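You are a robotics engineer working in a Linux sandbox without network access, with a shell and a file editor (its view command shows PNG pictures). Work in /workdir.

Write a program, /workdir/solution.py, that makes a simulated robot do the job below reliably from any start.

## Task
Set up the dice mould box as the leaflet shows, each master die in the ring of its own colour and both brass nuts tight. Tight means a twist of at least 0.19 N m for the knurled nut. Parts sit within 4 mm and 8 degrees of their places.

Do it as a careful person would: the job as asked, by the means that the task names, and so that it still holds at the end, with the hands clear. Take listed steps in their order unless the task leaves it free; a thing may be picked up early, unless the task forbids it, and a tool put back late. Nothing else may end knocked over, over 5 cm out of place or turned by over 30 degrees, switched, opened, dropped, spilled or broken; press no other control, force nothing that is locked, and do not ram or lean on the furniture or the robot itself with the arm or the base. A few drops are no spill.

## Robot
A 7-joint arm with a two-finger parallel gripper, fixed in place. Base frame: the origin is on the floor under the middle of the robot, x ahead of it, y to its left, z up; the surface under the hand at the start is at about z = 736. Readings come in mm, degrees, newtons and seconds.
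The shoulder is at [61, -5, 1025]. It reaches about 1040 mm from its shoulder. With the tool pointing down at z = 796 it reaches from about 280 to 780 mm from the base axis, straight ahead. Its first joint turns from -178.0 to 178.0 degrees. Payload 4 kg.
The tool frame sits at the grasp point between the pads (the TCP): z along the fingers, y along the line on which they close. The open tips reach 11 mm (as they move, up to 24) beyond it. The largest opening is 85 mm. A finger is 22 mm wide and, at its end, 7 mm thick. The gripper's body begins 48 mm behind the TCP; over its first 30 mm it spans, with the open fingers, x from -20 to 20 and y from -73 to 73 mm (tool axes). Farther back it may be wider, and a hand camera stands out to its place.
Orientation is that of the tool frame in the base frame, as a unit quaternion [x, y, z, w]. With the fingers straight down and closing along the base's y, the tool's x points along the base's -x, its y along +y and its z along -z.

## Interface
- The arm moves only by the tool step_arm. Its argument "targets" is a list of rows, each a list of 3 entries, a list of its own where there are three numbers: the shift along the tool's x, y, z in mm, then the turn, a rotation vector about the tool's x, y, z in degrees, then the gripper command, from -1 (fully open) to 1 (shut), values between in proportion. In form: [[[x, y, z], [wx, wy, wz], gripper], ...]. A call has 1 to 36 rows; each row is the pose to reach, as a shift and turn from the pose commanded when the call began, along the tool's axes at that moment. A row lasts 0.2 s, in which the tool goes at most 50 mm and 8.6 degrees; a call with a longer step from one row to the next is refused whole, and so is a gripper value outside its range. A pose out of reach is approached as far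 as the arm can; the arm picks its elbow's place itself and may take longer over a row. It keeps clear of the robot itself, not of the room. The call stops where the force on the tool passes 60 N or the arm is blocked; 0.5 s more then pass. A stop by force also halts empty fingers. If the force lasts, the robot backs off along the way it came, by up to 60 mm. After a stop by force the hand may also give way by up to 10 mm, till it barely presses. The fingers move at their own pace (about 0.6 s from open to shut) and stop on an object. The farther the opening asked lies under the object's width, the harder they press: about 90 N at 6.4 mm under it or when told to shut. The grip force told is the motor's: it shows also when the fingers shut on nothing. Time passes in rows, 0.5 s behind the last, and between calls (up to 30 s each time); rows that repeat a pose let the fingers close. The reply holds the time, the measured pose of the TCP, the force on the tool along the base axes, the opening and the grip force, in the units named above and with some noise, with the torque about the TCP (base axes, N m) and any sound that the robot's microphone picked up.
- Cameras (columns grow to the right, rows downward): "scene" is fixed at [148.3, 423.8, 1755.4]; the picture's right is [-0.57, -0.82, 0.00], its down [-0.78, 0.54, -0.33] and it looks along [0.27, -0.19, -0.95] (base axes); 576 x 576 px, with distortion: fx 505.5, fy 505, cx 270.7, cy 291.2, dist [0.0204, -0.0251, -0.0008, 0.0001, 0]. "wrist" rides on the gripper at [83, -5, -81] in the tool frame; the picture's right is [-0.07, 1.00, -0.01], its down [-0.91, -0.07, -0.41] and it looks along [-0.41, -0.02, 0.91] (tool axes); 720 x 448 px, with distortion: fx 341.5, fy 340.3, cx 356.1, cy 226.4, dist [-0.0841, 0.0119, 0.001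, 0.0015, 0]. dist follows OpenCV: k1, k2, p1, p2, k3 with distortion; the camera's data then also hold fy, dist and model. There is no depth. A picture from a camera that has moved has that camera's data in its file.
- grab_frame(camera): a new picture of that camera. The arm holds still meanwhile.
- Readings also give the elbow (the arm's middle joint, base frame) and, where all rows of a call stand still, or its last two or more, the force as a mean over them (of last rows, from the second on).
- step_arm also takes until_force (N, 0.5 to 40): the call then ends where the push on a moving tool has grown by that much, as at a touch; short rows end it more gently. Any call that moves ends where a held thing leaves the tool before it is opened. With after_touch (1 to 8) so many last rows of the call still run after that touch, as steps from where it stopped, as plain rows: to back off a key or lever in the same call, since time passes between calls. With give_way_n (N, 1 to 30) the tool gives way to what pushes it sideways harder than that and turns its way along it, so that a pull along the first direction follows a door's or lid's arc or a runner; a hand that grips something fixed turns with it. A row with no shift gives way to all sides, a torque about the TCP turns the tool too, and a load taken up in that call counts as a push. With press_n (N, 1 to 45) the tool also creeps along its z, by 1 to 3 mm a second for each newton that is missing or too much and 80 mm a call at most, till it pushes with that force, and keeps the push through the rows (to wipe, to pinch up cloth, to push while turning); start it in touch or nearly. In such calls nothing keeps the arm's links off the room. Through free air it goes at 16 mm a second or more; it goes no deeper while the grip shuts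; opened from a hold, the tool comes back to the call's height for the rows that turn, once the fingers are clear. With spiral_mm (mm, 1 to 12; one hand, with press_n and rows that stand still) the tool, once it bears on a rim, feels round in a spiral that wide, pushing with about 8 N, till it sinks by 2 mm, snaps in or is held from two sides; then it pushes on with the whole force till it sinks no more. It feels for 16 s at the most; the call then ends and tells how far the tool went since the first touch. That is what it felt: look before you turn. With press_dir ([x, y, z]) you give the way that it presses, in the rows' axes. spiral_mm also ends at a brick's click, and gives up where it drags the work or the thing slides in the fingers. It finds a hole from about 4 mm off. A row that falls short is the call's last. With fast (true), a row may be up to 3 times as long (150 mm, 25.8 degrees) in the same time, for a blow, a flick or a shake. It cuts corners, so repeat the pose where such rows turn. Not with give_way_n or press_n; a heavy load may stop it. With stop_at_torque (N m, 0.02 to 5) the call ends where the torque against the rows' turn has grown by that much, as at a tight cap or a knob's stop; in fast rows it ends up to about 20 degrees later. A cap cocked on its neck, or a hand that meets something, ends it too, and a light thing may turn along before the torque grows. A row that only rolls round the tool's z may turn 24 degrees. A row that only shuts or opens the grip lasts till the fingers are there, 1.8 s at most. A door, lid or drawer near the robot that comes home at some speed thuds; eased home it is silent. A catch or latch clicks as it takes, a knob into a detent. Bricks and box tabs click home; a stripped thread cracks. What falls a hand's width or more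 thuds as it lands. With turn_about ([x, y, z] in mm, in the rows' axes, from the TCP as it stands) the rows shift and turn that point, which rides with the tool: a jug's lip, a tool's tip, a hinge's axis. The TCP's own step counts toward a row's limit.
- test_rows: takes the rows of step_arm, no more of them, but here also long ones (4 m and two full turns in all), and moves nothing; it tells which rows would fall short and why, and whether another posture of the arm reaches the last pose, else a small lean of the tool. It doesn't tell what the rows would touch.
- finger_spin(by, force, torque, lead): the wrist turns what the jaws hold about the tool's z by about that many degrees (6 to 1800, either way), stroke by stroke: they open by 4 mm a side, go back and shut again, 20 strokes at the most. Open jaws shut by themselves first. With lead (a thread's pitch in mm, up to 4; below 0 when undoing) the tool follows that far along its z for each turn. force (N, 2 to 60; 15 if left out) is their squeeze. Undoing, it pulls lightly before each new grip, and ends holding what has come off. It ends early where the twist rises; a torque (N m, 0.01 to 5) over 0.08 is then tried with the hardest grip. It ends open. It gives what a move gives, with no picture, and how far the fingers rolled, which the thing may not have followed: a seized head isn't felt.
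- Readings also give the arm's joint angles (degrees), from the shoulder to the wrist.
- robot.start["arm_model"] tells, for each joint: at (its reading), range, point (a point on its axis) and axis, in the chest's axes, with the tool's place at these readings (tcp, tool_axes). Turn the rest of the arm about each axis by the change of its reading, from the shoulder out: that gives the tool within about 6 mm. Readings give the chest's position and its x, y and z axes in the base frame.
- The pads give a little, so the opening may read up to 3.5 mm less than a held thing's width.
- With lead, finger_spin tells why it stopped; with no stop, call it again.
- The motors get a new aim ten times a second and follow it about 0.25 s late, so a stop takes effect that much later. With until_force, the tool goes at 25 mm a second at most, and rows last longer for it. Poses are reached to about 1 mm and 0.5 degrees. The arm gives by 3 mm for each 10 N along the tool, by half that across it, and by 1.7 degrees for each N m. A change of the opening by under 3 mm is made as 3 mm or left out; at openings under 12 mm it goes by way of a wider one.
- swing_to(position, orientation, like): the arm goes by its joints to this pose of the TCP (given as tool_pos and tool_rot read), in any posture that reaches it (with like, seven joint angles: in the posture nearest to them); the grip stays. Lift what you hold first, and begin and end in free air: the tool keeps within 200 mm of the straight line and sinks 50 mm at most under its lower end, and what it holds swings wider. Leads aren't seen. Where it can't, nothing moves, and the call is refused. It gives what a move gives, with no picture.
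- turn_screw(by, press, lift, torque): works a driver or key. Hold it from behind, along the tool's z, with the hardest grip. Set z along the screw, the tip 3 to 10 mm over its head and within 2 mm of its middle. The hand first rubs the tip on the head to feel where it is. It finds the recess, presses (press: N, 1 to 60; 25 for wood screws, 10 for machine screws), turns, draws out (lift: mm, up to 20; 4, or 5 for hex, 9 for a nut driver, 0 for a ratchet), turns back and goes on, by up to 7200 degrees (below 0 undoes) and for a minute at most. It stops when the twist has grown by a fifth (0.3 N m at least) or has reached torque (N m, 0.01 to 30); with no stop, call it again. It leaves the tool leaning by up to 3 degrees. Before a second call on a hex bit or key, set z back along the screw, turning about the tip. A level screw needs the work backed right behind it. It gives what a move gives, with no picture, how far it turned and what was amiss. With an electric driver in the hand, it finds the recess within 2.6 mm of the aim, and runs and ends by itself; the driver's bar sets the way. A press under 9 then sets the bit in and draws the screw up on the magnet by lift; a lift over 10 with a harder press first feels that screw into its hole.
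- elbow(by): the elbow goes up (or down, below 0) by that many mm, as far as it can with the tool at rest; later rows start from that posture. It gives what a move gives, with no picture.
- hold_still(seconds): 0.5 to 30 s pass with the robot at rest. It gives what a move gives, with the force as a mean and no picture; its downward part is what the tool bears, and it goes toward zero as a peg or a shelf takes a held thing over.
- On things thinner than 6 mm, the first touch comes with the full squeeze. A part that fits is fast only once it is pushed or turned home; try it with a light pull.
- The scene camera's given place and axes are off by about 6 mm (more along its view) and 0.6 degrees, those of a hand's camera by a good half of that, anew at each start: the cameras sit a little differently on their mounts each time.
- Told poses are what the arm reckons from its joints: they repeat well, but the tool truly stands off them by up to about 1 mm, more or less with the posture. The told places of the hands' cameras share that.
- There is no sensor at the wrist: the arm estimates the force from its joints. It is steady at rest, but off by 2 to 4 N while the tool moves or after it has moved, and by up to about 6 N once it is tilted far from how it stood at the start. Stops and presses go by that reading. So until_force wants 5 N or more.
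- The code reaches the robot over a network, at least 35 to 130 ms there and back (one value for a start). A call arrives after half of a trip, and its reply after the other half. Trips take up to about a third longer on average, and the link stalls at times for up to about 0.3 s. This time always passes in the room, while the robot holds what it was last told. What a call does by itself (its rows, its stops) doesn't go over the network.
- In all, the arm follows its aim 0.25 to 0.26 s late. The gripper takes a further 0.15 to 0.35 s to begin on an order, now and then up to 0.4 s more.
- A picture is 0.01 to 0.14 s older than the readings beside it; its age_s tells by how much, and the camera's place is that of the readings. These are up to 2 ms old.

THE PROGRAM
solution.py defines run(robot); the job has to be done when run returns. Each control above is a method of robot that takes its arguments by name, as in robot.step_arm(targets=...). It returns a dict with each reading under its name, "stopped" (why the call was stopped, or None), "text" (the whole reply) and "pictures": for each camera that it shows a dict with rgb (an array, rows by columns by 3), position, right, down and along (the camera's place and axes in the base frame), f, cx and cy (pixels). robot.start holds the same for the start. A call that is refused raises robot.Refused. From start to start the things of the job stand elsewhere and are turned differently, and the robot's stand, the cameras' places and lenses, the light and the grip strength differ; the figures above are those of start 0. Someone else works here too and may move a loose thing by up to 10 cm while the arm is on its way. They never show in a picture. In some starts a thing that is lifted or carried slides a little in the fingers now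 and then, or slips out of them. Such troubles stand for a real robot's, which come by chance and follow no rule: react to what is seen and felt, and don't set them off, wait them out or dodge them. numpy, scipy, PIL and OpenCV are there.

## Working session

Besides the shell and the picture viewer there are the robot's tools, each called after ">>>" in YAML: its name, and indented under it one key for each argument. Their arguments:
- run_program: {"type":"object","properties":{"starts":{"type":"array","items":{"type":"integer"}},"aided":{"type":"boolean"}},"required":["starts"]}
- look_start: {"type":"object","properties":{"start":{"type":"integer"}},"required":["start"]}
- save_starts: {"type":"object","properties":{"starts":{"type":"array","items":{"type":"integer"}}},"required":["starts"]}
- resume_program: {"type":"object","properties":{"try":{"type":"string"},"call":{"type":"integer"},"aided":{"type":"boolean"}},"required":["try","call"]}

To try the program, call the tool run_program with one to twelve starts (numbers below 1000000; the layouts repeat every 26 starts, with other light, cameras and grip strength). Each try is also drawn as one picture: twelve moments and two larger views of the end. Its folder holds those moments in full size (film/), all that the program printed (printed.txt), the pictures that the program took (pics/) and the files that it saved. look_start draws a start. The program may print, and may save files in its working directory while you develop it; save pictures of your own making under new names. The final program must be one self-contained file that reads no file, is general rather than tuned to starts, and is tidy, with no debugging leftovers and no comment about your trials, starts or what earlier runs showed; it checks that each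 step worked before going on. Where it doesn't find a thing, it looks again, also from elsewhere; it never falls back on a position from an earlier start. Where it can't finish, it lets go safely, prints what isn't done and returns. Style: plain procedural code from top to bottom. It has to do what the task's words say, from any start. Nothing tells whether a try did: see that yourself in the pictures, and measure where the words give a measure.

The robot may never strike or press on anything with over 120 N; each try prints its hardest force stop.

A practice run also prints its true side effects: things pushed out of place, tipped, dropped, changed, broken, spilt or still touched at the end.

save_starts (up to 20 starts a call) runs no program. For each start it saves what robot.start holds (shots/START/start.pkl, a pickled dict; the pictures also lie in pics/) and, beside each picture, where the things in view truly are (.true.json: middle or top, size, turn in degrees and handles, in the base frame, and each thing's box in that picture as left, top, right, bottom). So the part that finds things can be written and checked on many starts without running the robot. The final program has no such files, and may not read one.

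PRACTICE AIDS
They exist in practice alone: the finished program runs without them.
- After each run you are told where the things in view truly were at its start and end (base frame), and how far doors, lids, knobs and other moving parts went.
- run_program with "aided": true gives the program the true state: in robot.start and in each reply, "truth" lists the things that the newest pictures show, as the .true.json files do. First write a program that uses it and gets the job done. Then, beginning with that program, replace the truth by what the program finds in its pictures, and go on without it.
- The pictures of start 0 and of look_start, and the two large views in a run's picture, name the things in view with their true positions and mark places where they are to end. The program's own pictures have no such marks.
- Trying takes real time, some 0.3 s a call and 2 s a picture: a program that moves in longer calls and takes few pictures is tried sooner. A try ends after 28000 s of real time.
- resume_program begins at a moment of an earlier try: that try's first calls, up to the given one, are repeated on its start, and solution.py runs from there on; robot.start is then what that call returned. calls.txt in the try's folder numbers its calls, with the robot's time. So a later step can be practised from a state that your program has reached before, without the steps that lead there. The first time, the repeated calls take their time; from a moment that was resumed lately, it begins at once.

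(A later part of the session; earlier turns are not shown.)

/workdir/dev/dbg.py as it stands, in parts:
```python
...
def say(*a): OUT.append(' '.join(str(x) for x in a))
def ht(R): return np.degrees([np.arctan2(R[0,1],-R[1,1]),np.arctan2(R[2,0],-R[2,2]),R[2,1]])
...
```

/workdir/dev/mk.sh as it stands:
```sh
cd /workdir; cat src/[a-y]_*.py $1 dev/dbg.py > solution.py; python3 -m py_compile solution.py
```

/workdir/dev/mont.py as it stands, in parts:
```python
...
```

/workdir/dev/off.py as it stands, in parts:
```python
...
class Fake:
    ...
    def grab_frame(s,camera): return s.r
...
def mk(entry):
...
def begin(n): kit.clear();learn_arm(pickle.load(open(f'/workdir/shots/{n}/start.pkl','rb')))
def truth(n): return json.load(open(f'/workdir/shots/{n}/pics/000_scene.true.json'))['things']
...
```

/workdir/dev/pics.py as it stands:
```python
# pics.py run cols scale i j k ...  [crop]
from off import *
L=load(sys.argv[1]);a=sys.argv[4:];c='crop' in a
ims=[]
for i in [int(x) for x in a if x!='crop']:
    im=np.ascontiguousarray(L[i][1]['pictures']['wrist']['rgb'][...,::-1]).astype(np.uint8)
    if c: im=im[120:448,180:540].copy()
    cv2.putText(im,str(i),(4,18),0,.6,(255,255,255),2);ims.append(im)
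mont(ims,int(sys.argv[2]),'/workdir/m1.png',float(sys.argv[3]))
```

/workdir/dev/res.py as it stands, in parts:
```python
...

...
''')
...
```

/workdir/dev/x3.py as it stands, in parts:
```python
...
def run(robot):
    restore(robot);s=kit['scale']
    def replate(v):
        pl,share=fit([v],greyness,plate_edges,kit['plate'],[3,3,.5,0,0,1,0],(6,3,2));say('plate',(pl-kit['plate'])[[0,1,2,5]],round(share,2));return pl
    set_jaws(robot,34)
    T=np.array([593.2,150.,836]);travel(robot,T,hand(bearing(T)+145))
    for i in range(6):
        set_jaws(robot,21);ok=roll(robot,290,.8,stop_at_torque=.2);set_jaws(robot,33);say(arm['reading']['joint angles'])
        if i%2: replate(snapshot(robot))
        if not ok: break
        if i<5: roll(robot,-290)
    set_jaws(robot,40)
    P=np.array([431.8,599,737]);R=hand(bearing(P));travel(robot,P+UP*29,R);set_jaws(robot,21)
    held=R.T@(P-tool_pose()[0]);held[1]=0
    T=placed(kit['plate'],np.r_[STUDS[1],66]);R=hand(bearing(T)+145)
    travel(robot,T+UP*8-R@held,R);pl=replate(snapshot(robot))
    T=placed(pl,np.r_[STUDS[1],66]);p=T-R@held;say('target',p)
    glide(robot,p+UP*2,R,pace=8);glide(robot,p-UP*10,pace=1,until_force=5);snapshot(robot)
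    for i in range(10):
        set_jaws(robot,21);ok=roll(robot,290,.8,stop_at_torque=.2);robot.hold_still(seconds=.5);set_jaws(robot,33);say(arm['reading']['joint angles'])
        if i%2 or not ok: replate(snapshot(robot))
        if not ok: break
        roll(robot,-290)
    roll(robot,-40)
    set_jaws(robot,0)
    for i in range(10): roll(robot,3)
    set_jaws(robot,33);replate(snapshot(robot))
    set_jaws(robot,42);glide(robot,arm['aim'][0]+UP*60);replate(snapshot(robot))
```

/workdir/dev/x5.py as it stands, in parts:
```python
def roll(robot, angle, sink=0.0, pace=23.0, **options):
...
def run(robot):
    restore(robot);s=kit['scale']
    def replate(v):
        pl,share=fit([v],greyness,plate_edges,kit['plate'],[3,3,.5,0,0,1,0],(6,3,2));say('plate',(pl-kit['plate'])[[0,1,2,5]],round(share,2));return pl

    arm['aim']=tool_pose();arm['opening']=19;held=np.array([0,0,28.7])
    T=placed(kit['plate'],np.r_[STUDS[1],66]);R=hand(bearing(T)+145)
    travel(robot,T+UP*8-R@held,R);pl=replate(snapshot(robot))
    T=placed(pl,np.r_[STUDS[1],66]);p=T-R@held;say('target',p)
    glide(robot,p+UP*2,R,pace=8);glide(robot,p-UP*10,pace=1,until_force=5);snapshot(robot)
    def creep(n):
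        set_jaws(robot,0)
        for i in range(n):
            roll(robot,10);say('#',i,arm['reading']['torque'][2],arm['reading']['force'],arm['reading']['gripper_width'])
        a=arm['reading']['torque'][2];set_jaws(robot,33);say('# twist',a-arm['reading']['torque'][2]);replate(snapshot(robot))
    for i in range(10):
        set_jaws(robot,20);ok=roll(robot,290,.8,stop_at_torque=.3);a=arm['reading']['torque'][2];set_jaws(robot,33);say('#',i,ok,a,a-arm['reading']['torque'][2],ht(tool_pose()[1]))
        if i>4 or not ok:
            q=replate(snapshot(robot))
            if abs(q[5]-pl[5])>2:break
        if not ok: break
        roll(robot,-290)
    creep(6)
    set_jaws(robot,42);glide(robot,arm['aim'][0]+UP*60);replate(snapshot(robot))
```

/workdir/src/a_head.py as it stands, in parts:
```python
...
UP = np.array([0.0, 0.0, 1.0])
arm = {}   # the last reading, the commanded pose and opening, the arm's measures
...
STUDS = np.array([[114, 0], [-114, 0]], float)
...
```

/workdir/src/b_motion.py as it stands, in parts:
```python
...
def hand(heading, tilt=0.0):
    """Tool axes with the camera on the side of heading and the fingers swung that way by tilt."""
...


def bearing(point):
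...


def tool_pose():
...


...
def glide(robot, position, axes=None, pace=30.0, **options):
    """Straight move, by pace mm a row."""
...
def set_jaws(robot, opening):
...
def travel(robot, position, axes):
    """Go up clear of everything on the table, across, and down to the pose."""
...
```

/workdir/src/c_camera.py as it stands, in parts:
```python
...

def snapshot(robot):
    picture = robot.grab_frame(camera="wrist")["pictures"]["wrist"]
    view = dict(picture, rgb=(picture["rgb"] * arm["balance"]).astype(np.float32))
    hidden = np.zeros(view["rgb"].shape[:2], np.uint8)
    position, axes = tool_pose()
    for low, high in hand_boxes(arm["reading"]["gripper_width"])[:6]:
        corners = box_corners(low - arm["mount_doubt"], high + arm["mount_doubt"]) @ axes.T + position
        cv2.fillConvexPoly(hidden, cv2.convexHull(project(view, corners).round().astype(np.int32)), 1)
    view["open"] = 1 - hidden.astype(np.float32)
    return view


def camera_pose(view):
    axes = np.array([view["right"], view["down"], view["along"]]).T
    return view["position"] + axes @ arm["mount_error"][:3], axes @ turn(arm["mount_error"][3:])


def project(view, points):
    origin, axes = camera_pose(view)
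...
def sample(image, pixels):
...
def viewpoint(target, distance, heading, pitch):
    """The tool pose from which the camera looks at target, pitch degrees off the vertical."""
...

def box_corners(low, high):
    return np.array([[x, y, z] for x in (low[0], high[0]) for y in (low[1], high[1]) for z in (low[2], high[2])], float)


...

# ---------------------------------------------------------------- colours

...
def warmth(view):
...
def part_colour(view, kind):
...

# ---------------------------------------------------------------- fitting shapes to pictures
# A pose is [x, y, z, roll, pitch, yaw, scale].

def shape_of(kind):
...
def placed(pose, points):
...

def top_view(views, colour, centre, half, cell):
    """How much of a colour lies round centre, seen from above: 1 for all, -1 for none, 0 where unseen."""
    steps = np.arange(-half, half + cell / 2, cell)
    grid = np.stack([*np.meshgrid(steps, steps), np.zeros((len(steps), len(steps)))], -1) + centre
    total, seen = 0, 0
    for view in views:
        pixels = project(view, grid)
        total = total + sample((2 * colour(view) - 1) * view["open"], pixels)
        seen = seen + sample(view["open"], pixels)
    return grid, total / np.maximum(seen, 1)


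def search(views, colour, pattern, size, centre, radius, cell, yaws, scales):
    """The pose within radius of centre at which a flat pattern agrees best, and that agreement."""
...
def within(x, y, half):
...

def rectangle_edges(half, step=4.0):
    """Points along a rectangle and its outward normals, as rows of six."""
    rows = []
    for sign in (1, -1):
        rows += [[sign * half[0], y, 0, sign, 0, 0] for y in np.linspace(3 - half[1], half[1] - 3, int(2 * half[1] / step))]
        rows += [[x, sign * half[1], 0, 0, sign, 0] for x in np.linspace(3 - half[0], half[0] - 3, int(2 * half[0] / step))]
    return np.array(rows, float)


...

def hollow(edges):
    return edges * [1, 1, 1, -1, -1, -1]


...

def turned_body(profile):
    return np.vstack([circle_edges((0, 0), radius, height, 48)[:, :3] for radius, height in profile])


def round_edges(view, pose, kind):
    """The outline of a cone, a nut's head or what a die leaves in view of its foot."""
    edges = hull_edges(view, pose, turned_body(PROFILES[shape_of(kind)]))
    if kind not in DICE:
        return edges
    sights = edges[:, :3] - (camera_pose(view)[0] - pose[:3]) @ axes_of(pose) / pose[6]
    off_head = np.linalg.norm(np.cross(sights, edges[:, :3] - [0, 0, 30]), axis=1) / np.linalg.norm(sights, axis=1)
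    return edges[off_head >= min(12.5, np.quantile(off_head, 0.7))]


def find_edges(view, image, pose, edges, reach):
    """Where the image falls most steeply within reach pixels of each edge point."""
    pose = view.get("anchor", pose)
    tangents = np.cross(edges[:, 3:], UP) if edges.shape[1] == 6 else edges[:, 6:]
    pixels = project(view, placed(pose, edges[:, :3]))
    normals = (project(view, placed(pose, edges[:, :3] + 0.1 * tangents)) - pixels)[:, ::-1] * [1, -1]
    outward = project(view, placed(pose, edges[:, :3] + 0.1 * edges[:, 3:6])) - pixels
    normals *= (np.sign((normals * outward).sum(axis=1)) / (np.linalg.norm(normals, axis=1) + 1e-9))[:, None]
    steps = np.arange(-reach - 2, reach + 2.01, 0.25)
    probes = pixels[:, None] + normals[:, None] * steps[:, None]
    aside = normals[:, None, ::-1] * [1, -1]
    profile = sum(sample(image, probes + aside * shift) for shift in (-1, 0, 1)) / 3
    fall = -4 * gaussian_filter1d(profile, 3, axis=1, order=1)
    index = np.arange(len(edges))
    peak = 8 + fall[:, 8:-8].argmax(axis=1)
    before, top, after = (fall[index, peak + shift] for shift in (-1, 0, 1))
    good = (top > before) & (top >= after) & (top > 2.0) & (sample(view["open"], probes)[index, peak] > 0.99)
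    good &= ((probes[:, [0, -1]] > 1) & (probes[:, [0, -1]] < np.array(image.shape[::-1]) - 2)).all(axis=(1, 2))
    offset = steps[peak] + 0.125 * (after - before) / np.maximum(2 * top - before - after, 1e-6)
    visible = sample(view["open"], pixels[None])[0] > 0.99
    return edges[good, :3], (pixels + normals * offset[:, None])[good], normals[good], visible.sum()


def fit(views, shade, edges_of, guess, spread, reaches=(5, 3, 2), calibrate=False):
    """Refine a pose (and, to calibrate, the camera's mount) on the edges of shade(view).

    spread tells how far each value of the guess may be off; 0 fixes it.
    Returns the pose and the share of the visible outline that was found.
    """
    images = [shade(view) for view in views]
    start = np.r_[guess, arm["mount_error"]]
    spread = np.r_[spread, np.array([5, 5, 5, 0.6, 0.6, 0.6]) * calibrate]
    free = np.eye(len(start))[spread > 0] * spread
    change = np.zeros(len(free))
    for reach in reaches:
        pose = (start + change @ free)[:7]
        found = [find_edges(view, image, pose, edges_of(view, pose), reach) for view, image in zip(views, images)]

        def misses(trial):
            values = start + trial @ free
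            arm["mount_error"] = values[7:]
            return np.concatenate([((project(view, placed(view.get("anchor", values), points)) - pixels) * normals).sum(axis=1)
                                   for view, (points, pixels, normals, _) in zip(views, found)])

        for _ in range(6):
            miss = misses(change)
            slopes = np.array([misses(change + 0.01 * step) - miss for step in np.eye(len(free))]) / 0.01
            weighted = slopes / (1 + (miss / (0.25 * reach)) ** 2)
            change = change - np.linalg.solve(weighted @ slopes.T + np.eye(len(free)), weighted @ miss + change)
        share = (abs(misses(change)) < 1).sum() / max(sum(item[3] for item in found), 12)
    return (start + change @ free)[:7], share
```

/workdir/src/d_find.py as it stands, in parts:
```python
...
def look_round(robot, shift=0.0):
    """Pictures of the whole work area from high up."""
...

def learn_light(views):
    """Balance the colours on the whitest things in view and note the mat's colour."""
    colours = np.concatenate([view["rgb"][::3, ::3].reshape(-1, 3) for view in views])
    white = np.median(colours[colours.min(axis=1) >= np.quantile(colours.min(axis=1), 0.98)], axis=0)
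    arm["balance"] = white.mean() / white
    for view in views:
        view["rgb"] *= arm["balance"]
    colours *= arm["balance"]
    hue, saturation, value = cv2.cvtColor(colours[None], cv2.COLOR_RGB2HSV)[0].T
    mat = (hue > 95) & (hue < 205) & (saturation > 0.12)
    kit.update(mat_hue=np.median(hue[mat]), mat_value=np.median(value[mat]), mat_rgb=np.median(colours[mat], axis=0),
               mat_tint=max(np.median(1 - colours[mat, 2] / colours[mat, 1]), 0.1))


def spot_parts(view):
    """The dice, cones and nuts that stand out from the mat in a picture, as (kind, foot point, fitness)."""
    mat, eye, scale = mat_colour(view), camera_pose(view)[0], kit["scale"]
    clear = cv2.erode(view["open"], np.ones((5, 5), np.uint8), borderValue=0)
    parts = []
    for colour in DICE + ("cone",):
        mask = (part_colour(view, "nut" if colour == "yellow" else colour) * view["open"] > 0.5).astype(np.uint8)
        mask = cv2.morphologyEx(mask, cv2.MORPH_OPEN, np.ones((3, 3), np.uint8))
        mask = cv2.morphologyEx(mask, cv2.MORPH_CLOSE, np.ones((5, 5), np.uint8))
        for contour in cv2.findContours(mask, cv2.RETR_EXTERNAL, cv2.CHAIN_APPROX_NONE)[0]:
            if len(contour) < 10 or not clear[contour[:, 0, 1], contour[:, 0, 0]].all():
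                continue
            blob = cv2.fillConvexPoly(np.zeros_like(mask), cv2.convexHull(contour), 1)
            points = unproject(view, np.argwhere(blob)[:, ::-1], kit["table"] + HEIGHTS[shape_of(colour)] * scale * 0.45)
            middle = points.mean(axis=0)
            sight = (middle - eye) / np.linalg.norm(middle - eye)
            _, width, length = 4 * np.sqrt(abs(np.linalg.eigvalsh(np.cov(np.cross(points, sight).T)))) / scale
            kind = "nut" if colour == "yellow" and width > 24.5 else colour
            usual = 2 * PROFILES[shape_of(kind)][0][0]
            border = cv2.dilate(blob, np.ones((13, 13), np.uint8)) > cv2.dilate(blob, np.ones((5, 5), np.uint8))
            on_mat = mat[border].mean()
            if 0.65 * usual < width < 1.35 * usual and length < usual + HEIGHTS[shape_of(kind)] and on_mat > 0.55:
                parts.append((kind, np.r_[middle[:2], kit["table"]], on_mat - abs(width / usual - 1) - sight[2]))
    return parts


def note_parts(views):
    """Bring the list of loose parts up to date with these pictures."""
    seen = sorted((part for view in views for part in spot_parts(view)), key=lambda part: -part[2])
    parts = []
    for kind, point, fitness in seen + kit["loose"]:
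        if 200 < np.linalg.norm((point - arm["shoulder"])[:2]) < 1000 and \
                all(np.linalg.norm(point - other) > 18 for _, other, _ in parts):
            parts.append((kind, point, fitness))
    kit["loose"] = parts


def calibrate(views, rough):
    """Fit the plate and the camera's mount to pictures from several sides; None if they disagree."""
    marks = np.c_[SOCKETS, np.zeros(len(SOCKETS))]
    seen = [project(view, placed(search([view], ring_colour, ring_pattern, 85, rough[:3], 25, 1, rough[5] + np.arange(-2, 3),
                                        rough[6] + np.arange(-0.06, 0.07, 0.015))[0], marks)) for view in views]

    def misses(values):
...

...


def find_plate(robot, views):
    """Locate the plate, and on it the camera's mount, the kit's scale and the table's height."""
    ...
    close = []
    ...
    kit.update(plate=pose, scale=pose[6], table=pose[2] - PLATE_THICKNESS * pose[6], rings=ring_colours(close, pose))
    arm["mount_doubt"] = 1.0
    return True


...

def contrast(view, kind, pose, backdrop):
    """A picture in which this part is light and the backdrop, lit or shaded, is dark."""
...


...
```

View /workdir/m1.png

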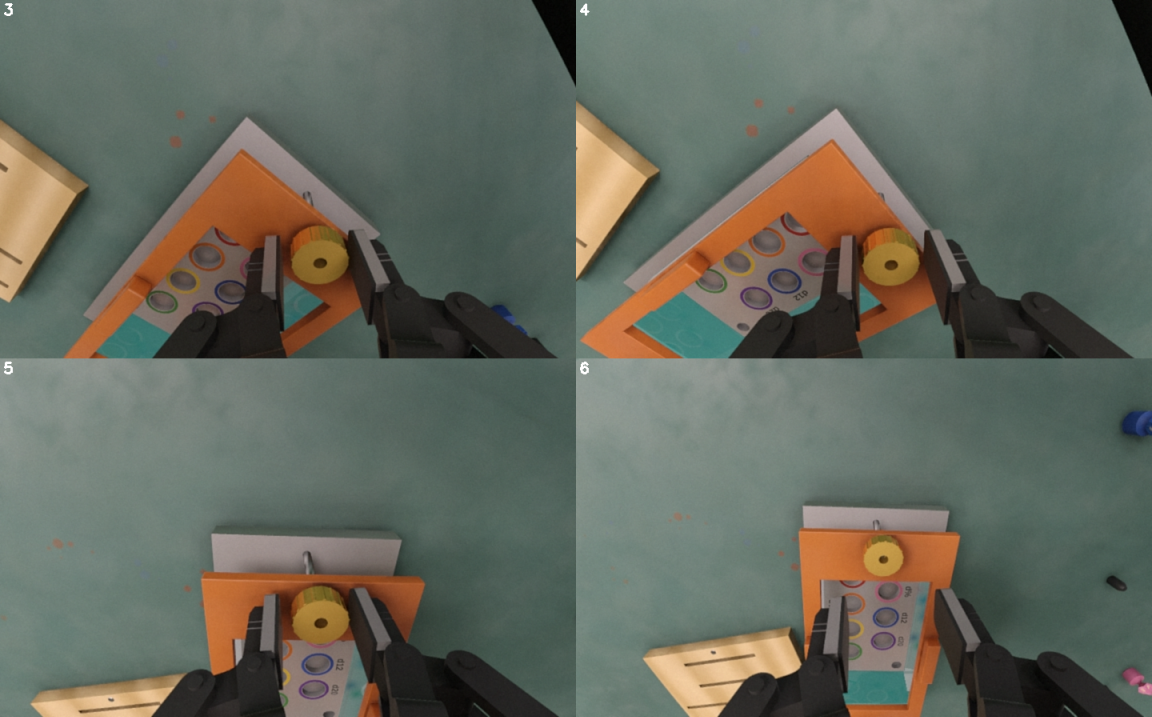

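```bash
cd /workdir && python3 - <<'E'
s=open('dev/x3.py').read()
head=s[:s.index("    set_jaws(robot,34)")]
open('dev/x5.py','w').write(head+'''
    arm['aim']=tool_pose()
    def tr():
        r=robot.grab_frame(camera='wrist');T=r['truth'];T=T['things'] if isinstance(T,dict) else T
        return [(t['name'][-5:],t['yaw'],t['tilt'],t['centre'][2]) for t in T if t['name'][-3:] in('nut','ate','ame')]
    def creep(n,lim,step):
        set_jaws(robot,0);say('# grip',arm['reading']['gripper_width'],tr())
        for i in range(n):
            roll(robot,step);r=arm['reading'];say('#',round(ht(tool_pose()[1])[0]),r['torque'][2],r['gripper_width'],tr() if i%2 else '')
            if r['torque'][2]>lim:break
        a=arm['reading']['torque'][2];say('# later',robot.hold_still(seconds=2)['torque'][2],tr());set_jaws(robot,33);say('# twist',a-arm['reading']['torque'][2],tr())
    set_jaws(robot,0);roll(robot,170,.5)
    creep(20,.28,8);creep(10,.33,3);creep(10,.36,3)
    set_jaws(robot,36)
    pl=replate(snapshot(robot));T=placed(pl,np.r_[STUDS[0],0]);T[2]=831
    travel(robot,T,hand(bearing(T)+100));creep(14,.28,8);creep(6,.3,3)
    set_jaws(robot,42);glide(robot,arm['aim'][0]+UP*60);replate(snapshot(robot))
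''')
E
python3 dev/res.py 011_start0 1 dev/x5.py; sed -n '209,213p' runs/013_start0/calls.txt
```

```text
resume at call 21
209 382.3 s grab_frame
210 386.7 s step_arm
211 388.6 s step_arm
212 393.5 s step_arm
213 395.0 s step_arm
```

>>> resume_program:
  try: "013_start0"
  call: 210
  aided: true

```text
start 0: the program ran to its end; ended at 467 s after 100 calls; force stops 0; side effects: none; picture: runs/014_start0/film.png
truly, at the start (base frame, mm): mould plate middle [489.0, 135.0, 776.0], turned 8.0 degrees; four-sided master die middle [554.0, 571.0, 753.0], turned -100.0 degrees; six-sided master die middle [359.0, 445.0, 757.0], turned 152.0 degrees; eight-sided master die middle [537.0, 638.0, 756.0], turned -30.0 degrees; ten-sided master die middle [340.0, 527.0, 756.0], turned -93.0 degrees; percentile master die middle [663.0, 478.0, 756.0], turned -70.0 degrees; twelve-sided master die middle [316.0, 360.0, 756.0], turned 20.0 degrees; twenty-sided master die middle [620.0, 536.0, 757.0], turned -162.0 degrees; register cone middle [299.0, 445.0, 747.0], turned -60.0 degrees; register cone middle [487.0, 388.0, 747.0], turned 69.0 degrees; register cone middle [489.0, 499.0, 747.0], turned 55.0 degrees; register cone middle [689.0, 445.0, 747.0], turned -21.0 degrees; short mould wall middle [539.0, -76.0, 766.0], turned -83.0 degrees; short mould wall middle [578.0, -72.0, 766.0], turned -83.0 degrees; long mould wall middle [617.0, -67.0, 766.0], turned -83.0 degrees; long mould wall middle [656.0, -63.0, 766.0], turned -83.0 degrees
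truly, at the end (base frame, mm): mould plate middle [491.0, 113.0, 776.0], turned -4.0 degrees; four-sided master die middle [554.0, 571.0, 753.0], turned -100.0 degrees; six-sided master die middle [359.0, 445.0, 757.0], turned 152.0 degrees; eight-sided master die middle [537.0, 638.0, 756.0], turned -30.0 degrees; ten-sided master die middle [340.0, 527.0, 756.0], turned -93.0 degrees; percentile master die middle [663.0, 478.0, 756.0], turned -70.0 degrees; twelve-sided master die middle [316.0, 360.0, 756.0], turned 20.0 degrees; twenty-sided master die middle [620.0, 536.0, 757.0], turned -162.0 degrees; register cone middle [299.0, 445.0, 747.0], turned -60.0 degrees; register cone middle [487.0, 388.0, 747.0], turned 69.0 degrees; register cone middle [489.0, 499.0, 747.0], turned 55.0 degrees; register cone middle [689.0, 445.0, 747.0], turned -21.0 degrees; short mould wall middle [576.0, 107.0, 770.0], turned -94.0 degrees; short mould wall middle [407.0, 119.0, 770.0], turned -94.0 degrees; long mould wall middle [495.0, 162.0, 770.0], turned 176.0 degrees; long mould wall middle [488.0, 63.0, 770.0], turned 176.0 degrees
real 116
```

```bash
cd /workdir && grep -E '^(#|plate|target)|stopped|heard' runs/014_start0/trace.txt | sed "s/step_ //; s/[][(),']//g; s/\.0 / /g" | cut -c1-150
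```

```text
# grip 25.3 plate 8 0 776 frame -172 0 806 d nut -138 0 813 d nut 157 0 815.0
# -13 0.02 25.3 
# -21 -0.07 25.3 plate 8 0 776 frame -172 0 806 d nut -154 0 813 d nut 157 0 815.0
# -29 0.1 25.3 
# -37 -0.11 25.3 plate 8 0 776 frame -172 1 807 d nut -170 0 813 d nut 157 0 815.0
# -45 0.05 25.3 
# -53 0.09 25.3 plate 8 0 776 frame -172 1 807 d nut 174 0 813 d nut 157 0 815.0
# -61 0.21 25.3 
# -69 0.18 25.3 plate 8 0 776 frame -172 1 807 d nut 159 0 813 d nut 157 0 815.0
# -77 0.24 25.3 
# -85 0.21 25.3 plate 8 0 776 frame -172 1 807 d nut 143 0 813 d nut 157 0 815.0
# -92 0.23 25.3 
# -101 0.08 24.9 plate 8 0 776 frame -172 1 807 d nut 135 0 812 d nut 157 0 815.0
# -109 -0.12 24 
# -116 0.25 23.5 plate 8 0 776 frame -172 1 807 d nut 131 0 812 d nut 156 0 815.0
# -124 0.31 23.5 
# later 0.2 plate 7 0 776 frame -173 1 807 d nut 123 0 812 d nut 156 0 815.0
# twist 0.25 plate 7 0 776 frame -173 1 807 d nut 123 0 812 d nut 156 0 815.0
# grip 23.5 plate 7 0 776 frame -173 1 807 d nut 123 0 812 d nut 156 0 815.0
# -127 0.38 23.5 
# later 0.12 plate 7 0 776 frame -173 1 807 d nut 120 0 812 d nut 156 0 815.0
# twist 0.34 plate 7 0 776 frame -173 1 807 d nut 120 0 812 d nut 156 0 815.0
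# grip 23.5 plate 7 0 776 frame -173 1 807 d nut 120 0 812 d nut 156 0 815.0
# -130 0.29 23.5 
# -133 0.19 23.5 plate 5 0 776 frame -175 1 807 d nut 115 0 812 d nut 153 0 815.0
# -136 0.27 23.5 
# -139 0.54 23.5 plate 1 0 776 frame -179 1 807 d nut 109 0 812 d nut 150 0 815.0
# later -0.06 plate 1 0 776 frame -179 1 807 d nut 109 0 812 d nut 150 0 815.0
# twist 0.52 plate 1 0 776 frame -179 1 807 d nut 109 0 812 d nut 150 0 815.0
plate  1.51  0.24 -0.04 -0.04 0.08
# grip 0 plate 1 0 776 frame -179 1 807 d nut 109 0 812 d nut 149 0 815.0
# 108 -0.04 0 
# 99 0.03 0 plate 1 0 776 frame -179 1 807 d nut 109 0 812 d nut 149 0 815.0
# 92 -0.06 0 
# 84 -0.11 0 plate 1 0 776 frame -179 1 807 d nut 109 0 812 d nut 149 0 815.0
# 75 0.02 0 
# 68 0.01 0 plate 1 0 776 frame -179 1 807 d nut 109 0 812 d nut 149 0 815.0
# 60 0 0 
# 52 0.06 0 plate 1 0 776 frame -179 1 807 d nut 109 0 812 d nut 149 0 815.0
# 44 0 0 
# 36 -0.08 0 plate 1 0 776 frame -179 1 807 d nut 109 0 812 d nut 149 0 815.0
# 28 -0.09 0 
# 20 0.02 0 plate 1 0 776 frame -179 1 807 d nut 109 0 812 d nut 150 0 815.0
# 11 0.17 0 
# 4 -0.11 0 plate 1 0 776 frame -179 1 807 d nut 109 0 812 d nut 150 0 815.0
# later -0.12 plate 1 0 776 frame -179 1 807 d nut 109 0 812 d nut 150 0 815.0
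# twist -0.19 plate -3 0 776 frame 177 1 807 d nut 104 0 812 d nut 145 0 815.0
# grip 0 plate -3 0 776 frame 177 1 807 d nut 104 0 812 d nut 145 0 815.0
# 1 -0.09 0 
# -2 0 0 plate -3 0 776 frame 177 1 807 d nut 104 0 812 d nut 145 0 815.0
# -5 -0.03 0 
# -8 -0.06 0 plate -3 0 776 frame 177 1 807 d nut 104 0 812.0
# -11 0 0 
# -14 -0.06 0 plate -3 0 776 frame 177 1 807 d nut 104 0 812 d nut 145 0 815.0
# later -0.05 plate -3 0 776 frame 177 1 807 d nut 104 0 812 d nut 145 0 815.0
# twist 0 plate -3 0 776 frame 177 1 807 d nut 104 0 812.0
plate  0.28 -0.55 -0.15 -0.59 0.11
```

```bash
cd /workdir && grep -E 'PIC|^rack|^depth|^inhand|^frame' runs/009_start0/trace.txt | sed -n '10,48p' | tr '\n' ';' | tr -s ' '; python3 dev/pics.py 009_start0 3 0.7 9 10 11 15 19 23
```

```text
28 PIC 9 ;rack [596.31 -69.77 751.96 0. 0. -83.01 0.94] 0.6017703413963318 0.9717514124293786;32 PIC 10 ;rack [ 0.52 0.07 -0.03 0. 0. 0.16 0. ] 0.7714285714285715;39 PIC 11 ;depth 9.799878440390785;42 PIC 12 ;45 PIC 13 ;50 PIC 14 ;rack [ 0.75 -0.35 -0.03 0. 0. 0.13 0. ] 0.8141025641025641;57 PIC 15 ;depth 9.540869804326462;60 PIC 16 ;63 PIC 17 ;68 PIC 18 ;rack [ 0.19 0.69 -0.16 0. 0. 0.12 0. ] 1.0;75 PIC 19 ;depth 9.430473443890946;78 PIC 20 ;81 PIC 21 ;86 PIC 22 ;rack [ 0.46 0.37 -0.14 0. 0. 0.1 0. ] 1.0;93 PIC 23 ;depth 10.015263748777897;96 PIC 24 ;99 PIC 25 ;104 PIC 26 ;frame [691.76 235.29 744.31 0. 0. 90.04 0.94] 0.6176631450653076 0.9413680781758957;108 PIC 27 ;frame [692.12 236.05 744.2 0. 0. 90.1 0.94] 0.6176631450653076 0.9831223628691983;112 PIC 28 ;inhand [ 0.3 0.54 -0.41 -0.3 0.12 0.16 0. ] 0.8064516129032258;116 PIC 29 ;inhand [-0.33 0.02 -0.56 -0.81 0.18 -0.15 0. ] 0.8064516129032258;depth 14.004060414434889;119 PIC 30 ;122 PIC 31 ;126 PIC 32 ;128 PIC 33 ;
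```

View /workdir/m1.png

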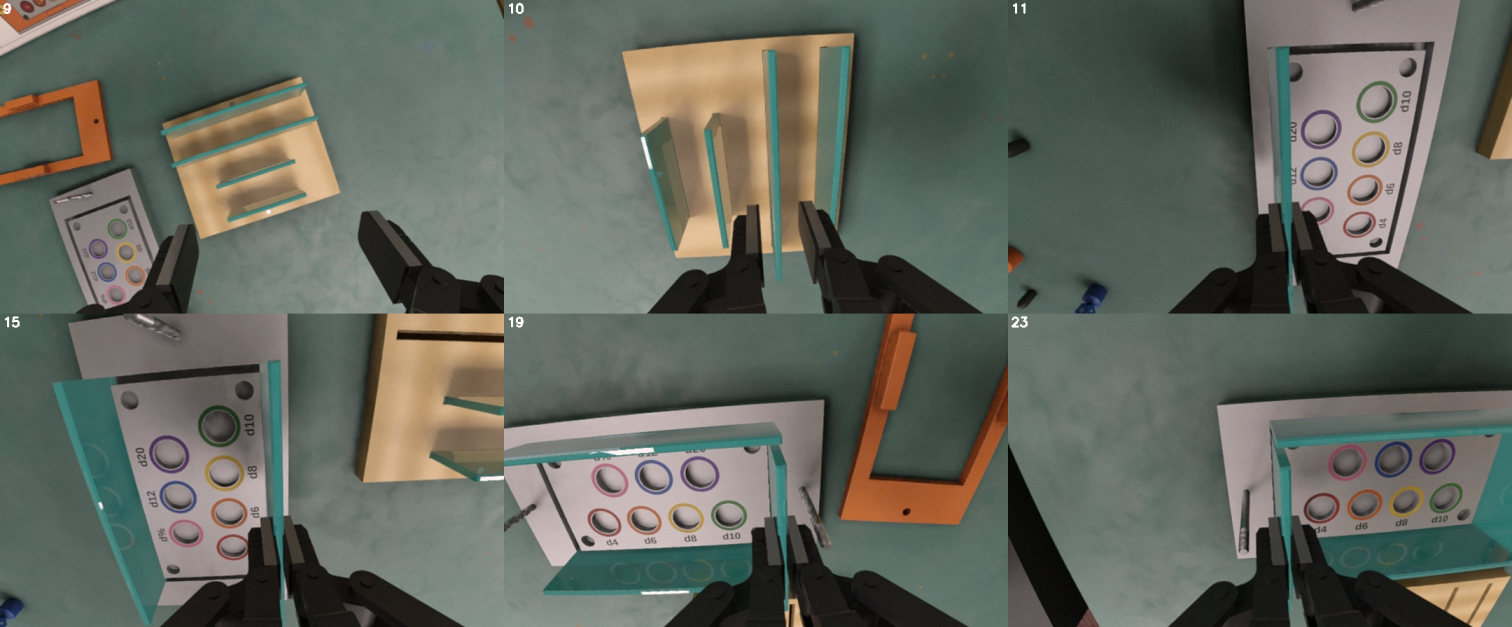

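>>> save_starts:
  starts: [26,27,28,29,30,31,52,53,54,55]

```text
shots/26: start.pkl, pics/000_scene.true.json, pics/000_wrist.true.json
shots/27: start.pkl, pics/000_scene.true.json, pics/000_wrist.true.json
shots/28: start.pkl, pics/000_scene.true.json, pics/000_wrist.true.json
shots/29: start.pkl, pics/000_scene.true.json, pics/000_wrist.true.json
shots/30: start.pkl, pics/000_scene.true.json, pics/000_wrist.true.json
shots/31: start.pkl, pics/000_scene.true.json, pics/000_wrist.true.json
shots/52: start.pkl, pics/000_scene.true.json, pics/000_wrist.true.json
shots/53: start.pkl, pics/000_scene.true.json, pics/000_wrist.true.json
shots/54: start.pkl, pics/000_scene.true.json, pics/000_wrist.true.json
shots/55: start.pkl, pics/000_scene.true.json, pics/000_wrist.true.json
```

```bash
cd /workdir && cat > dev/t4.py <<'E'
from off import *
for n in (0,26,52,1,27,53,2,28,54,3,29,55):
    T=truth(n);print(n,[(t['name'][:6],*[int(x) for x in t['centre']],int(t['yaw']),int(t['size'][0])) for t in (T[0],T[1],T[-1])],max(t['tilt'] for t in T))
print([(t['name'][:6],t['size']) for t in truth(0)])
E
python3 dev/t4.py | tr -d "'(),"
```

```text
0 [mould  489 135 776 8 240 four-s 554 571 753 -100 21 long m 656 -63 766 -83 174] 0
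26 [mould  489 135 776 8 240 four-s 554 571 753 -100 21 long m 656 -63 766 -83 174] 0
52 [mould  489 135 776 8 240 four-s 554 571 753 -100 21 long m 656 -63 766 -83 174] 0
1 [mould  498 -50 771 -156 245 four-s 663 188 747 -131 21 long m 668 -251 761 -86 178] 0
27 [mould  498 -50 773 -157 256 four-s 418 150 748 -122 22 long m 671 -250 763 -86 186] 0
53 [mould  498 -50 771 -156 245 four-s 663 188 747 -131 21 long m 668 -251 761 -86 178] 0
2 [mould  299 -521 771 -137 241 four-s 323 -321 748 -157 21 long m 136 -734 762 -142 175] 0
28 [mould  299 -520 771 -137 241 four-s 323 -321 748 -157 21 long m 136 -734 762 -142 175] 0
54 [mould  299 -521 771 -137 241 four-s 323 -321 748 -157 21 long m 136 -734 762 -142 175] 0
3 [mould  560 144 783 -82 261 four-s 769 355 758 -81 22 long m 680 -128 773 -84 189] 0
29 [mould  560 144 783 -82 261 four-s 769 355 758 -81 22 long m 680 -128 773 -84 189] 0
55 [mould  560 144 783 -82 261 four-s 769 355 758 -81 22 long m 680 -128 773 -84 189] 0
[mould  [240.0 128.0 79.0] four-s [21.0 21.0 33.0] six-si [22.0 21.0 41.0] eight- [21.0 21.0 40.0] ten-si [21.0 21.0 38.0] percen [21.0 21.0 38.0] twelve [21.0 21.0 39.0] twenty [21.0 21.0 40.0] regist [11.0 11.0 21.0] regist [11.0 11.0 21.0] regist [11.0 11.0 21.0] regist [11.0 11.0 21.0] short  [93.0 5.0 52.0] short  [93.0 5.0 52.0] long m [174.0 5.0 52.0] long m [174.0 5.0 52.0]]
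```

```bash
cd /workdir && cp -r src src_old && cat > src/a_head.py <<'E'
"""Sets up the dice mould box: dice, register cones, walls, clamp frame, nuts.

Lengths are in mm and angles in degrees. The kit's measures are nominal; its
scale, all places and the hand camera's mounting error are measured on the spot.
A pose is [x, y, z, roll, pitch, yaw, scale].
"""
from functools import lru_cache

import cv2
import numpy as np
from scipy.ndimage import gaussian_filter1d
from scipy.optimize import least_squares, linear_sum_assignment
from scipy.spatial import cKDTree
from scipy.spatial.transform import Rotation

UP = np.array([0.0, 0.0, 1.0])
arm = {}   # the last reading, the commanded pose and opening, what is held, the arm's measures
kit = {}   # what is known of the things on the table

# Half lengths and half widths, places on the plate, and heights.
PLATE = np.array([128.0, 68.0])
GROOVE = np.array([90.35, 52.4])
FRAME = np.array([126.0, 61.0])
WINDOW = np.array([84.0, 46.0])
RACK = np.array([102.3, 85.0])
WALLS = {"long wall": 92.5, "short wall": 49.5}
SOCKETS = np.array([[36, 19], [0, 19], [-36, 19], [54, -20], [18, -20], [-18, -20], [-54, -20]], float)
CONE_HOLES = np.array([[77, 39], [-77, 39], [77, -39], [-77, -39]], float)
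STUDS = np.array([[114, 0], [-114, 0]], float)
SLOTS = np.array([-63.0, -21.0, 21.0, 63.0])
PLATE_THICKNESS, RACK_THICKNESS, FRAME_THICKNESS = 18.0, 16.0, 8.0
STUD_HEIGHT, WALL_HEIGHT, FRAME_HEIGHT, SLOT_DEPTH = 66.0, 56.0, 54.0, 12.0

# The round parts: hue range and least saturation; radius and height along the body that is gripped and along the rest.
DICE = ("purple", "blue", "pink", "green", "yellow", "orange", "red")
HUES = {"purple": (248, 298, 0.3), "blue": (205, 246, 0.42), "pink": (300, 345, 0.22), "green": (72, 150, 0.3),
        "yellow": (36, 66, 0.45), "orange": (12, 35, 0.45), "red": (346, 371, 0.4), "nut": (34, 70, 0.4)}
PROFILES = {"die": (((11, 0), (11, 14)), ((3, 15), (9.5, 26), (9.5, 34), (3, 41))),
            "cone": (((6, 0), (6, 16), (3, 22)),),
            "nut": (((13.4, 8), (13.4, 18.5)), ((8, 0), (8, 8)))}
HEIGHTS = {"die": 42.0, "cone": 22.0, "nut": 18.5}

# For each shape: its width in the jaws, the lines along which the pads can bear on it,
# how far above its underside they stay while it is fitted, and how deep it goes into its seat.
WIDTHS = {"die": 22.0, "cone": 12.0, "nut": 26.5, "long wall": 5.0, "short wall": 5.0, "frame": 12.0}
HANDLES = {"die": [((0, 0, 0), (0, 0, 14))], "cone": [((0, 0, 0), (0, 0, 16))], "nut": [((0, 0, 8), (0, 0, 18.5))],
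           "long wall": [((x, 0, 36), (x, 0, 56)) for x in (0, -20, 20)],
           "short wall": [((x, 0, 36), (x, 0, 56)) for x in (-19, 19)],
           "frame": [((0, y, 0), (0, y, 12)) for y in (-54, 54)]}
PAD_HEIGHTS = {"die": 7.5, "cone": 7.5, "nut": 8.5, "long wall": 36.0, "short wall": 38.0, "frame": 9.5}
SEAT_DEPTHS = {"die": 6.0, "cone": 6.0, "nut": 6.0, "long wall": 10.0, "short wall": 10.0, "frame": 20.0}

CLEAR_HEIGHT = 145.0
STROKE = 288.0
TIGHT = 0.42


class Setback(Exception):
    """A step did not work out."""
E
cat > src/b_motion.py <<'E'


# ---------------------------------------------------------------- poses and shapes

def wrap(angle, period=360):
    return (angle + period / 2) % period - period / 2


def turn(rotvec):
    return cv2.Rodrigues(np.radians(np.asarray(rotvec, float)))[0]


def along(heading):
    return turn([0, 0, heading])[:, 0]


def azimuth(vector):
    return np.degrees(np.arctan2(vector[1], vector[0]))


def axes_of(pose):
    return turn([0, 0, pose[5]]) @ turn([pose[3], pose[4], 0])


def pose_from(origin, axes):
    _, _, z, w = Rotation.from_matrix(axes).as_quat()
    yaw = wrap(2 * azimuth([w, z]))
    return np.r_[origin, Rotation.from_matrix(turn([0, 0, -yaw]) @ axes).as_rotvec(degrees=True)[:2], yaw, kit["scale"]]


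def placed(pose, points):
    return np.asarray(points, float) * pose[6] @ axes_of(pose).T + pose[:3]


def on_plate(place):
    """The pose of a place, [x, y, z, yaw], on the plate."""
    return np.r_[placed(kit["plate"], place[:3]), 0, 0, kit["plate"][5] + place[3], kit["scale"]]


def shape_of(kind):
    return "die" if kind in DICE else kind


def block(low, high, step=(5, 5, 14)):
    """Points that fill a box."""
    ticks = [np.linspace(a, b, int(np.ceil((b - a) / gap)) + 1) for a, b, gap in zip(low, high, step)]
    return np.stack(np.meshgrid(*ticks), -1).reshape(-1, 3)


def box_corners(low, high):
    return np.array([[x, y, z] for x in (low[0], high[0]) for y in (low[1], high[1]) for z in (low[2], high[2])], float)


def circle_edges(centre, radius, height=0.0, count=24):
    """Points along a circle and its outward normals, as rows of six."""
    angles = np.arange(count) * 2 * np.pi / count
    normals = np.c_[np.cos(angles), np.sin(angles), np.zeros(count)]
    return np.c_[normals * radius + [centre[0], centre[1], height], normals]


def rectangle_edges(half, step=4.0):
    rows = []
    for sign in (1, -1):
        rows += [[sign * half[0], y, 0, sign, 0, 0] for y in np.linspace(3 - half[1], half[1] - 3, int(2 * half[1] / step))]
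        rows += [[x, sign * half[1], 0, 0, sign, 0] for x in np.linspace(3 - half[0], half[0] - 3, int(2 * half[0] / step))]
    return np.array(rows, float)


def turned_body(profile):
    return np.vstack([circle_edges((0, 0), radius, height, 48)[:, :3] for radius, height in profile])


@lru_cache(maxsize=None)
def pieces(kind):
    """A part as convex clouds of points. Its origin is the middle of its underside, or of the frame's top face."""
    if kind in WALLS:
        return [block((-WALLS[kind], -2.5, 0), (WALLS[kind], 2.5, WALL_HEIGHT))]
    if kind == "frame":
        half = [block((WINDOW[0], -FRAME[1], -FRAME_THICKNESS), (*FRAME, 0)),
                block((-WINDOW[0], WINDOW[1], -FRAME_THICKNESS), (WINDOW[0], FRAME[1], 0)), block((-25, 48, 0), (25, 60, 12))]
        return half + [piece * [-1, -1, 1] for piece in half]
    return [turned_body(profile) for profile in PROFILES[shape_of(kind)]]


def body(kind, pose):
    return placed(pose, np.vstack(pieces(kind)))


# ---------------------------------------------------------------- the arm

def hand(heading, tilt=0.0):
    """Tool axes with the camera on the side of heading and the fingers swung that way by tilt."""
    return turn([0, 0, heading]) @ turn([0, -tilt, 0]) @ np.diag([1.0, -1.0, -1.0])


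def bearing(point):
    return azimuth(point[:3] - arm["shoulder"])


def tool_pose():
    reading = arm["reading"]
    return np.array(reading["tool_pos"], float), Rotation.from_quat(reading["tool_rot"]).as_matrix()


def tip_reach(opening):
    """How far the finger tips stand beyond the TCP."""
    return np.sqrt(57.0 ** 2 - (opening / 2 - 6) ** 2) - 33


def hand_boxes(opening):
    """Boxes round the fingers (the first six), the gripper's body and the camera, in tool axes."""
    tip, half = tip_reach(opening), opening / 2
    boxes = []
    for width, inner, outer, front, back in ((11, 0, 7.5, 0, 38), (8, 0, 14, 9, 46), (20, -4, 33, 46, 75)):
        boxes.append(([-width, half + inner, tip - back], [width, half + outer, tip - front]))
        boxes.append(([-width, -half - outer, tip - back], [width, -half - inner, tip - front]))
    boxes += [([-20, -73, -78], [20, 73, -48]), ([-48, -65, -260], [48, 65, -70]), ([40, -35, -150], [112, 35, -65])]
    return np.array(boxes, float)


def learn_arm(start):
    model = start["arm_model"]
    points = np.array(model["point"]) + start["chest position"]
    chain = np.array([points[1], points[3], points[5], np.add(model["tcp"], start["chest position"])])
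    arm.update(reading=start, opening=85.0, held=None, mount_error=np.zeros(6), mount_doubt=6.0, balance=np.ones(3),
               limits=np.array(model["range"]), shoulder=np.r_[points[0, :2], points[1, 2]],
               links=np.linalg.norm(np.diff(chain, axis=0), axis=1))
    arm["aim"] = position, axes = tool_pose()
    picture = start["pictures"]["wrist"]
    arm["focal"] = picture["f"]
    arm["camera"] = axes.T @ (picture["position"] - position)
    arm["camera_axes"] = axes.T @ np.array([picture["right"], picture["down"], picture["along"]]).T


def posture(position, axes, spare=8):
    """Elbow-up joint angles for a tool pose, or None if it is out of easy reach."""
    upper, fore, palm = arm["links"]
    wrist = position - palm * axes[:, 2]
    offset = wrist - arm["shoulder"]
    span = np.linalg.norm(offset)
    if not abs(upper - fore) + spare < span < upper + fore - spare:
        return None
    elbow = np.arccos((span ** 2 - upper ** 2 - fore ** 2) / (2 * upper * fore))
    lean = np.arccos(offset[2] / span) - np.arctan2(fore * np.sin(elbow), upper + fore * np.cos(elbow))
    forearm = turn([0, 0, bearing(wrist)]) @ turn([0, np.degrees(lean + elbow), 0])
    rest = forearm.T @ axes @ turn([0, 0, 180])
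    joints = np.r_[bearing(wrist), np.degrees([lean, 0, elbow, -np.arctan2(rest[1, 2], rest[0, 2]),
                                               np.arccos(rest[2, 2]), -np.arctan2(rest[2, 1], -rest[2, 0])])]
    inside = (joints > arm["limits"][:, 0] + spare / 2) & (joints < arm["limits"][:, 1] - spare / 2)
    return joints if inside.all() and joints[5] > spare + 4 and abs(joints[6]) < 168 - spare else None


def take_reading(reading, aim):
    """Note the reply to a move; True if the move reached its aim."""
    arm["reading"] = reading
    arrived = not reading["stopped"] and "out of reach" not in reading["text"]
    arm["aim"] = aim if arrived else tool_pose()
    if arm["held"] and reading["gripper_width"] < arm["held"]["width"] - 3 and \
            (reading["grip_force"] < 5 or reading["gripper_width"] < 2):
        kit["doubtful"].append(held_pose()[:3])
        arm["held"] = None
        raise Setback("it slipped out of the fingers")
    return arrived


def held_pose():
    position, axes = tool_pose()
    return pose_from(position + axes @ arm["held"]["origin"], axes @ arm["held"]["axes"])


def step(robot, moves, **options):
    """One step_arm call with these shifts and turns along the tool's axes; True if it ran to its end."""
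    position, axes = arm["aim"]
    grip = float(np.clip(1 - arm["opening"] / 42.5, -1, 1))
    rows = [[shift.tolist(), twist.tolist(), grip] for shift, twist in np.array(moves, float)]
    return take_reading(robot.step_arm(targets=rows, **options), (position + axes @ rows[-1][0], axes @ turn(rows[-1][1])))


def glide(robot, position, axes=None, pace=30.0, **options):
    """Straight move, by pace mm a row; True if it ran to its end."""
    while True:
        origin, old_axes = arm["aim"]
        shift = old_axes.T @ (position - origin)
        twist = np.zeros(3) if axes is None else Rotation.from_matrix(old_axes.T @ axes).as_rotvec(degrees=True)
        count = int(max(np.linalg.norm(shift) / pace, np.linalg.norm(twist) / 8)) + 1
        arrived = step(robot, [(shift * row / count, twist * row / count) for row in range(1, min(count, 36) + 1)], **options)
        if count <= 36 or not arrived:
            return arrived


def roll(robot, angle, sink=0.0, pace=23.0, **options):
    """Turn about the tool's own axis (clockwise from above) and sink along it; True if it ran to its end."""
    parts = np.linspace(0, 1, int(abs(angle) / pace) + 2)[1:]
    return step(robot, [(UP * sink * part, UP * angle * part) for part in parts], **options)


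def set_jaws(robot, opening):
    arm["opening"] = max(opening, 0.0)
    roll(robot, 0)
    return arm["reading"]["gripper_width"]


def swing(robot, position, axes):
    """Move by the joints, into the elbow-up posture."""
    joints = posture(position, axes, 2)
    return joints is not None and take_reading(robot.swing_to(
        position=position.tolist(), orientation=Rotation.from_matrix(axes).as_quat().tolist(), like=joints.tolist()), (position, axes))


def raised(position, axes, level):
    """The place above position at that level, drawn in as far as the reach demands."""
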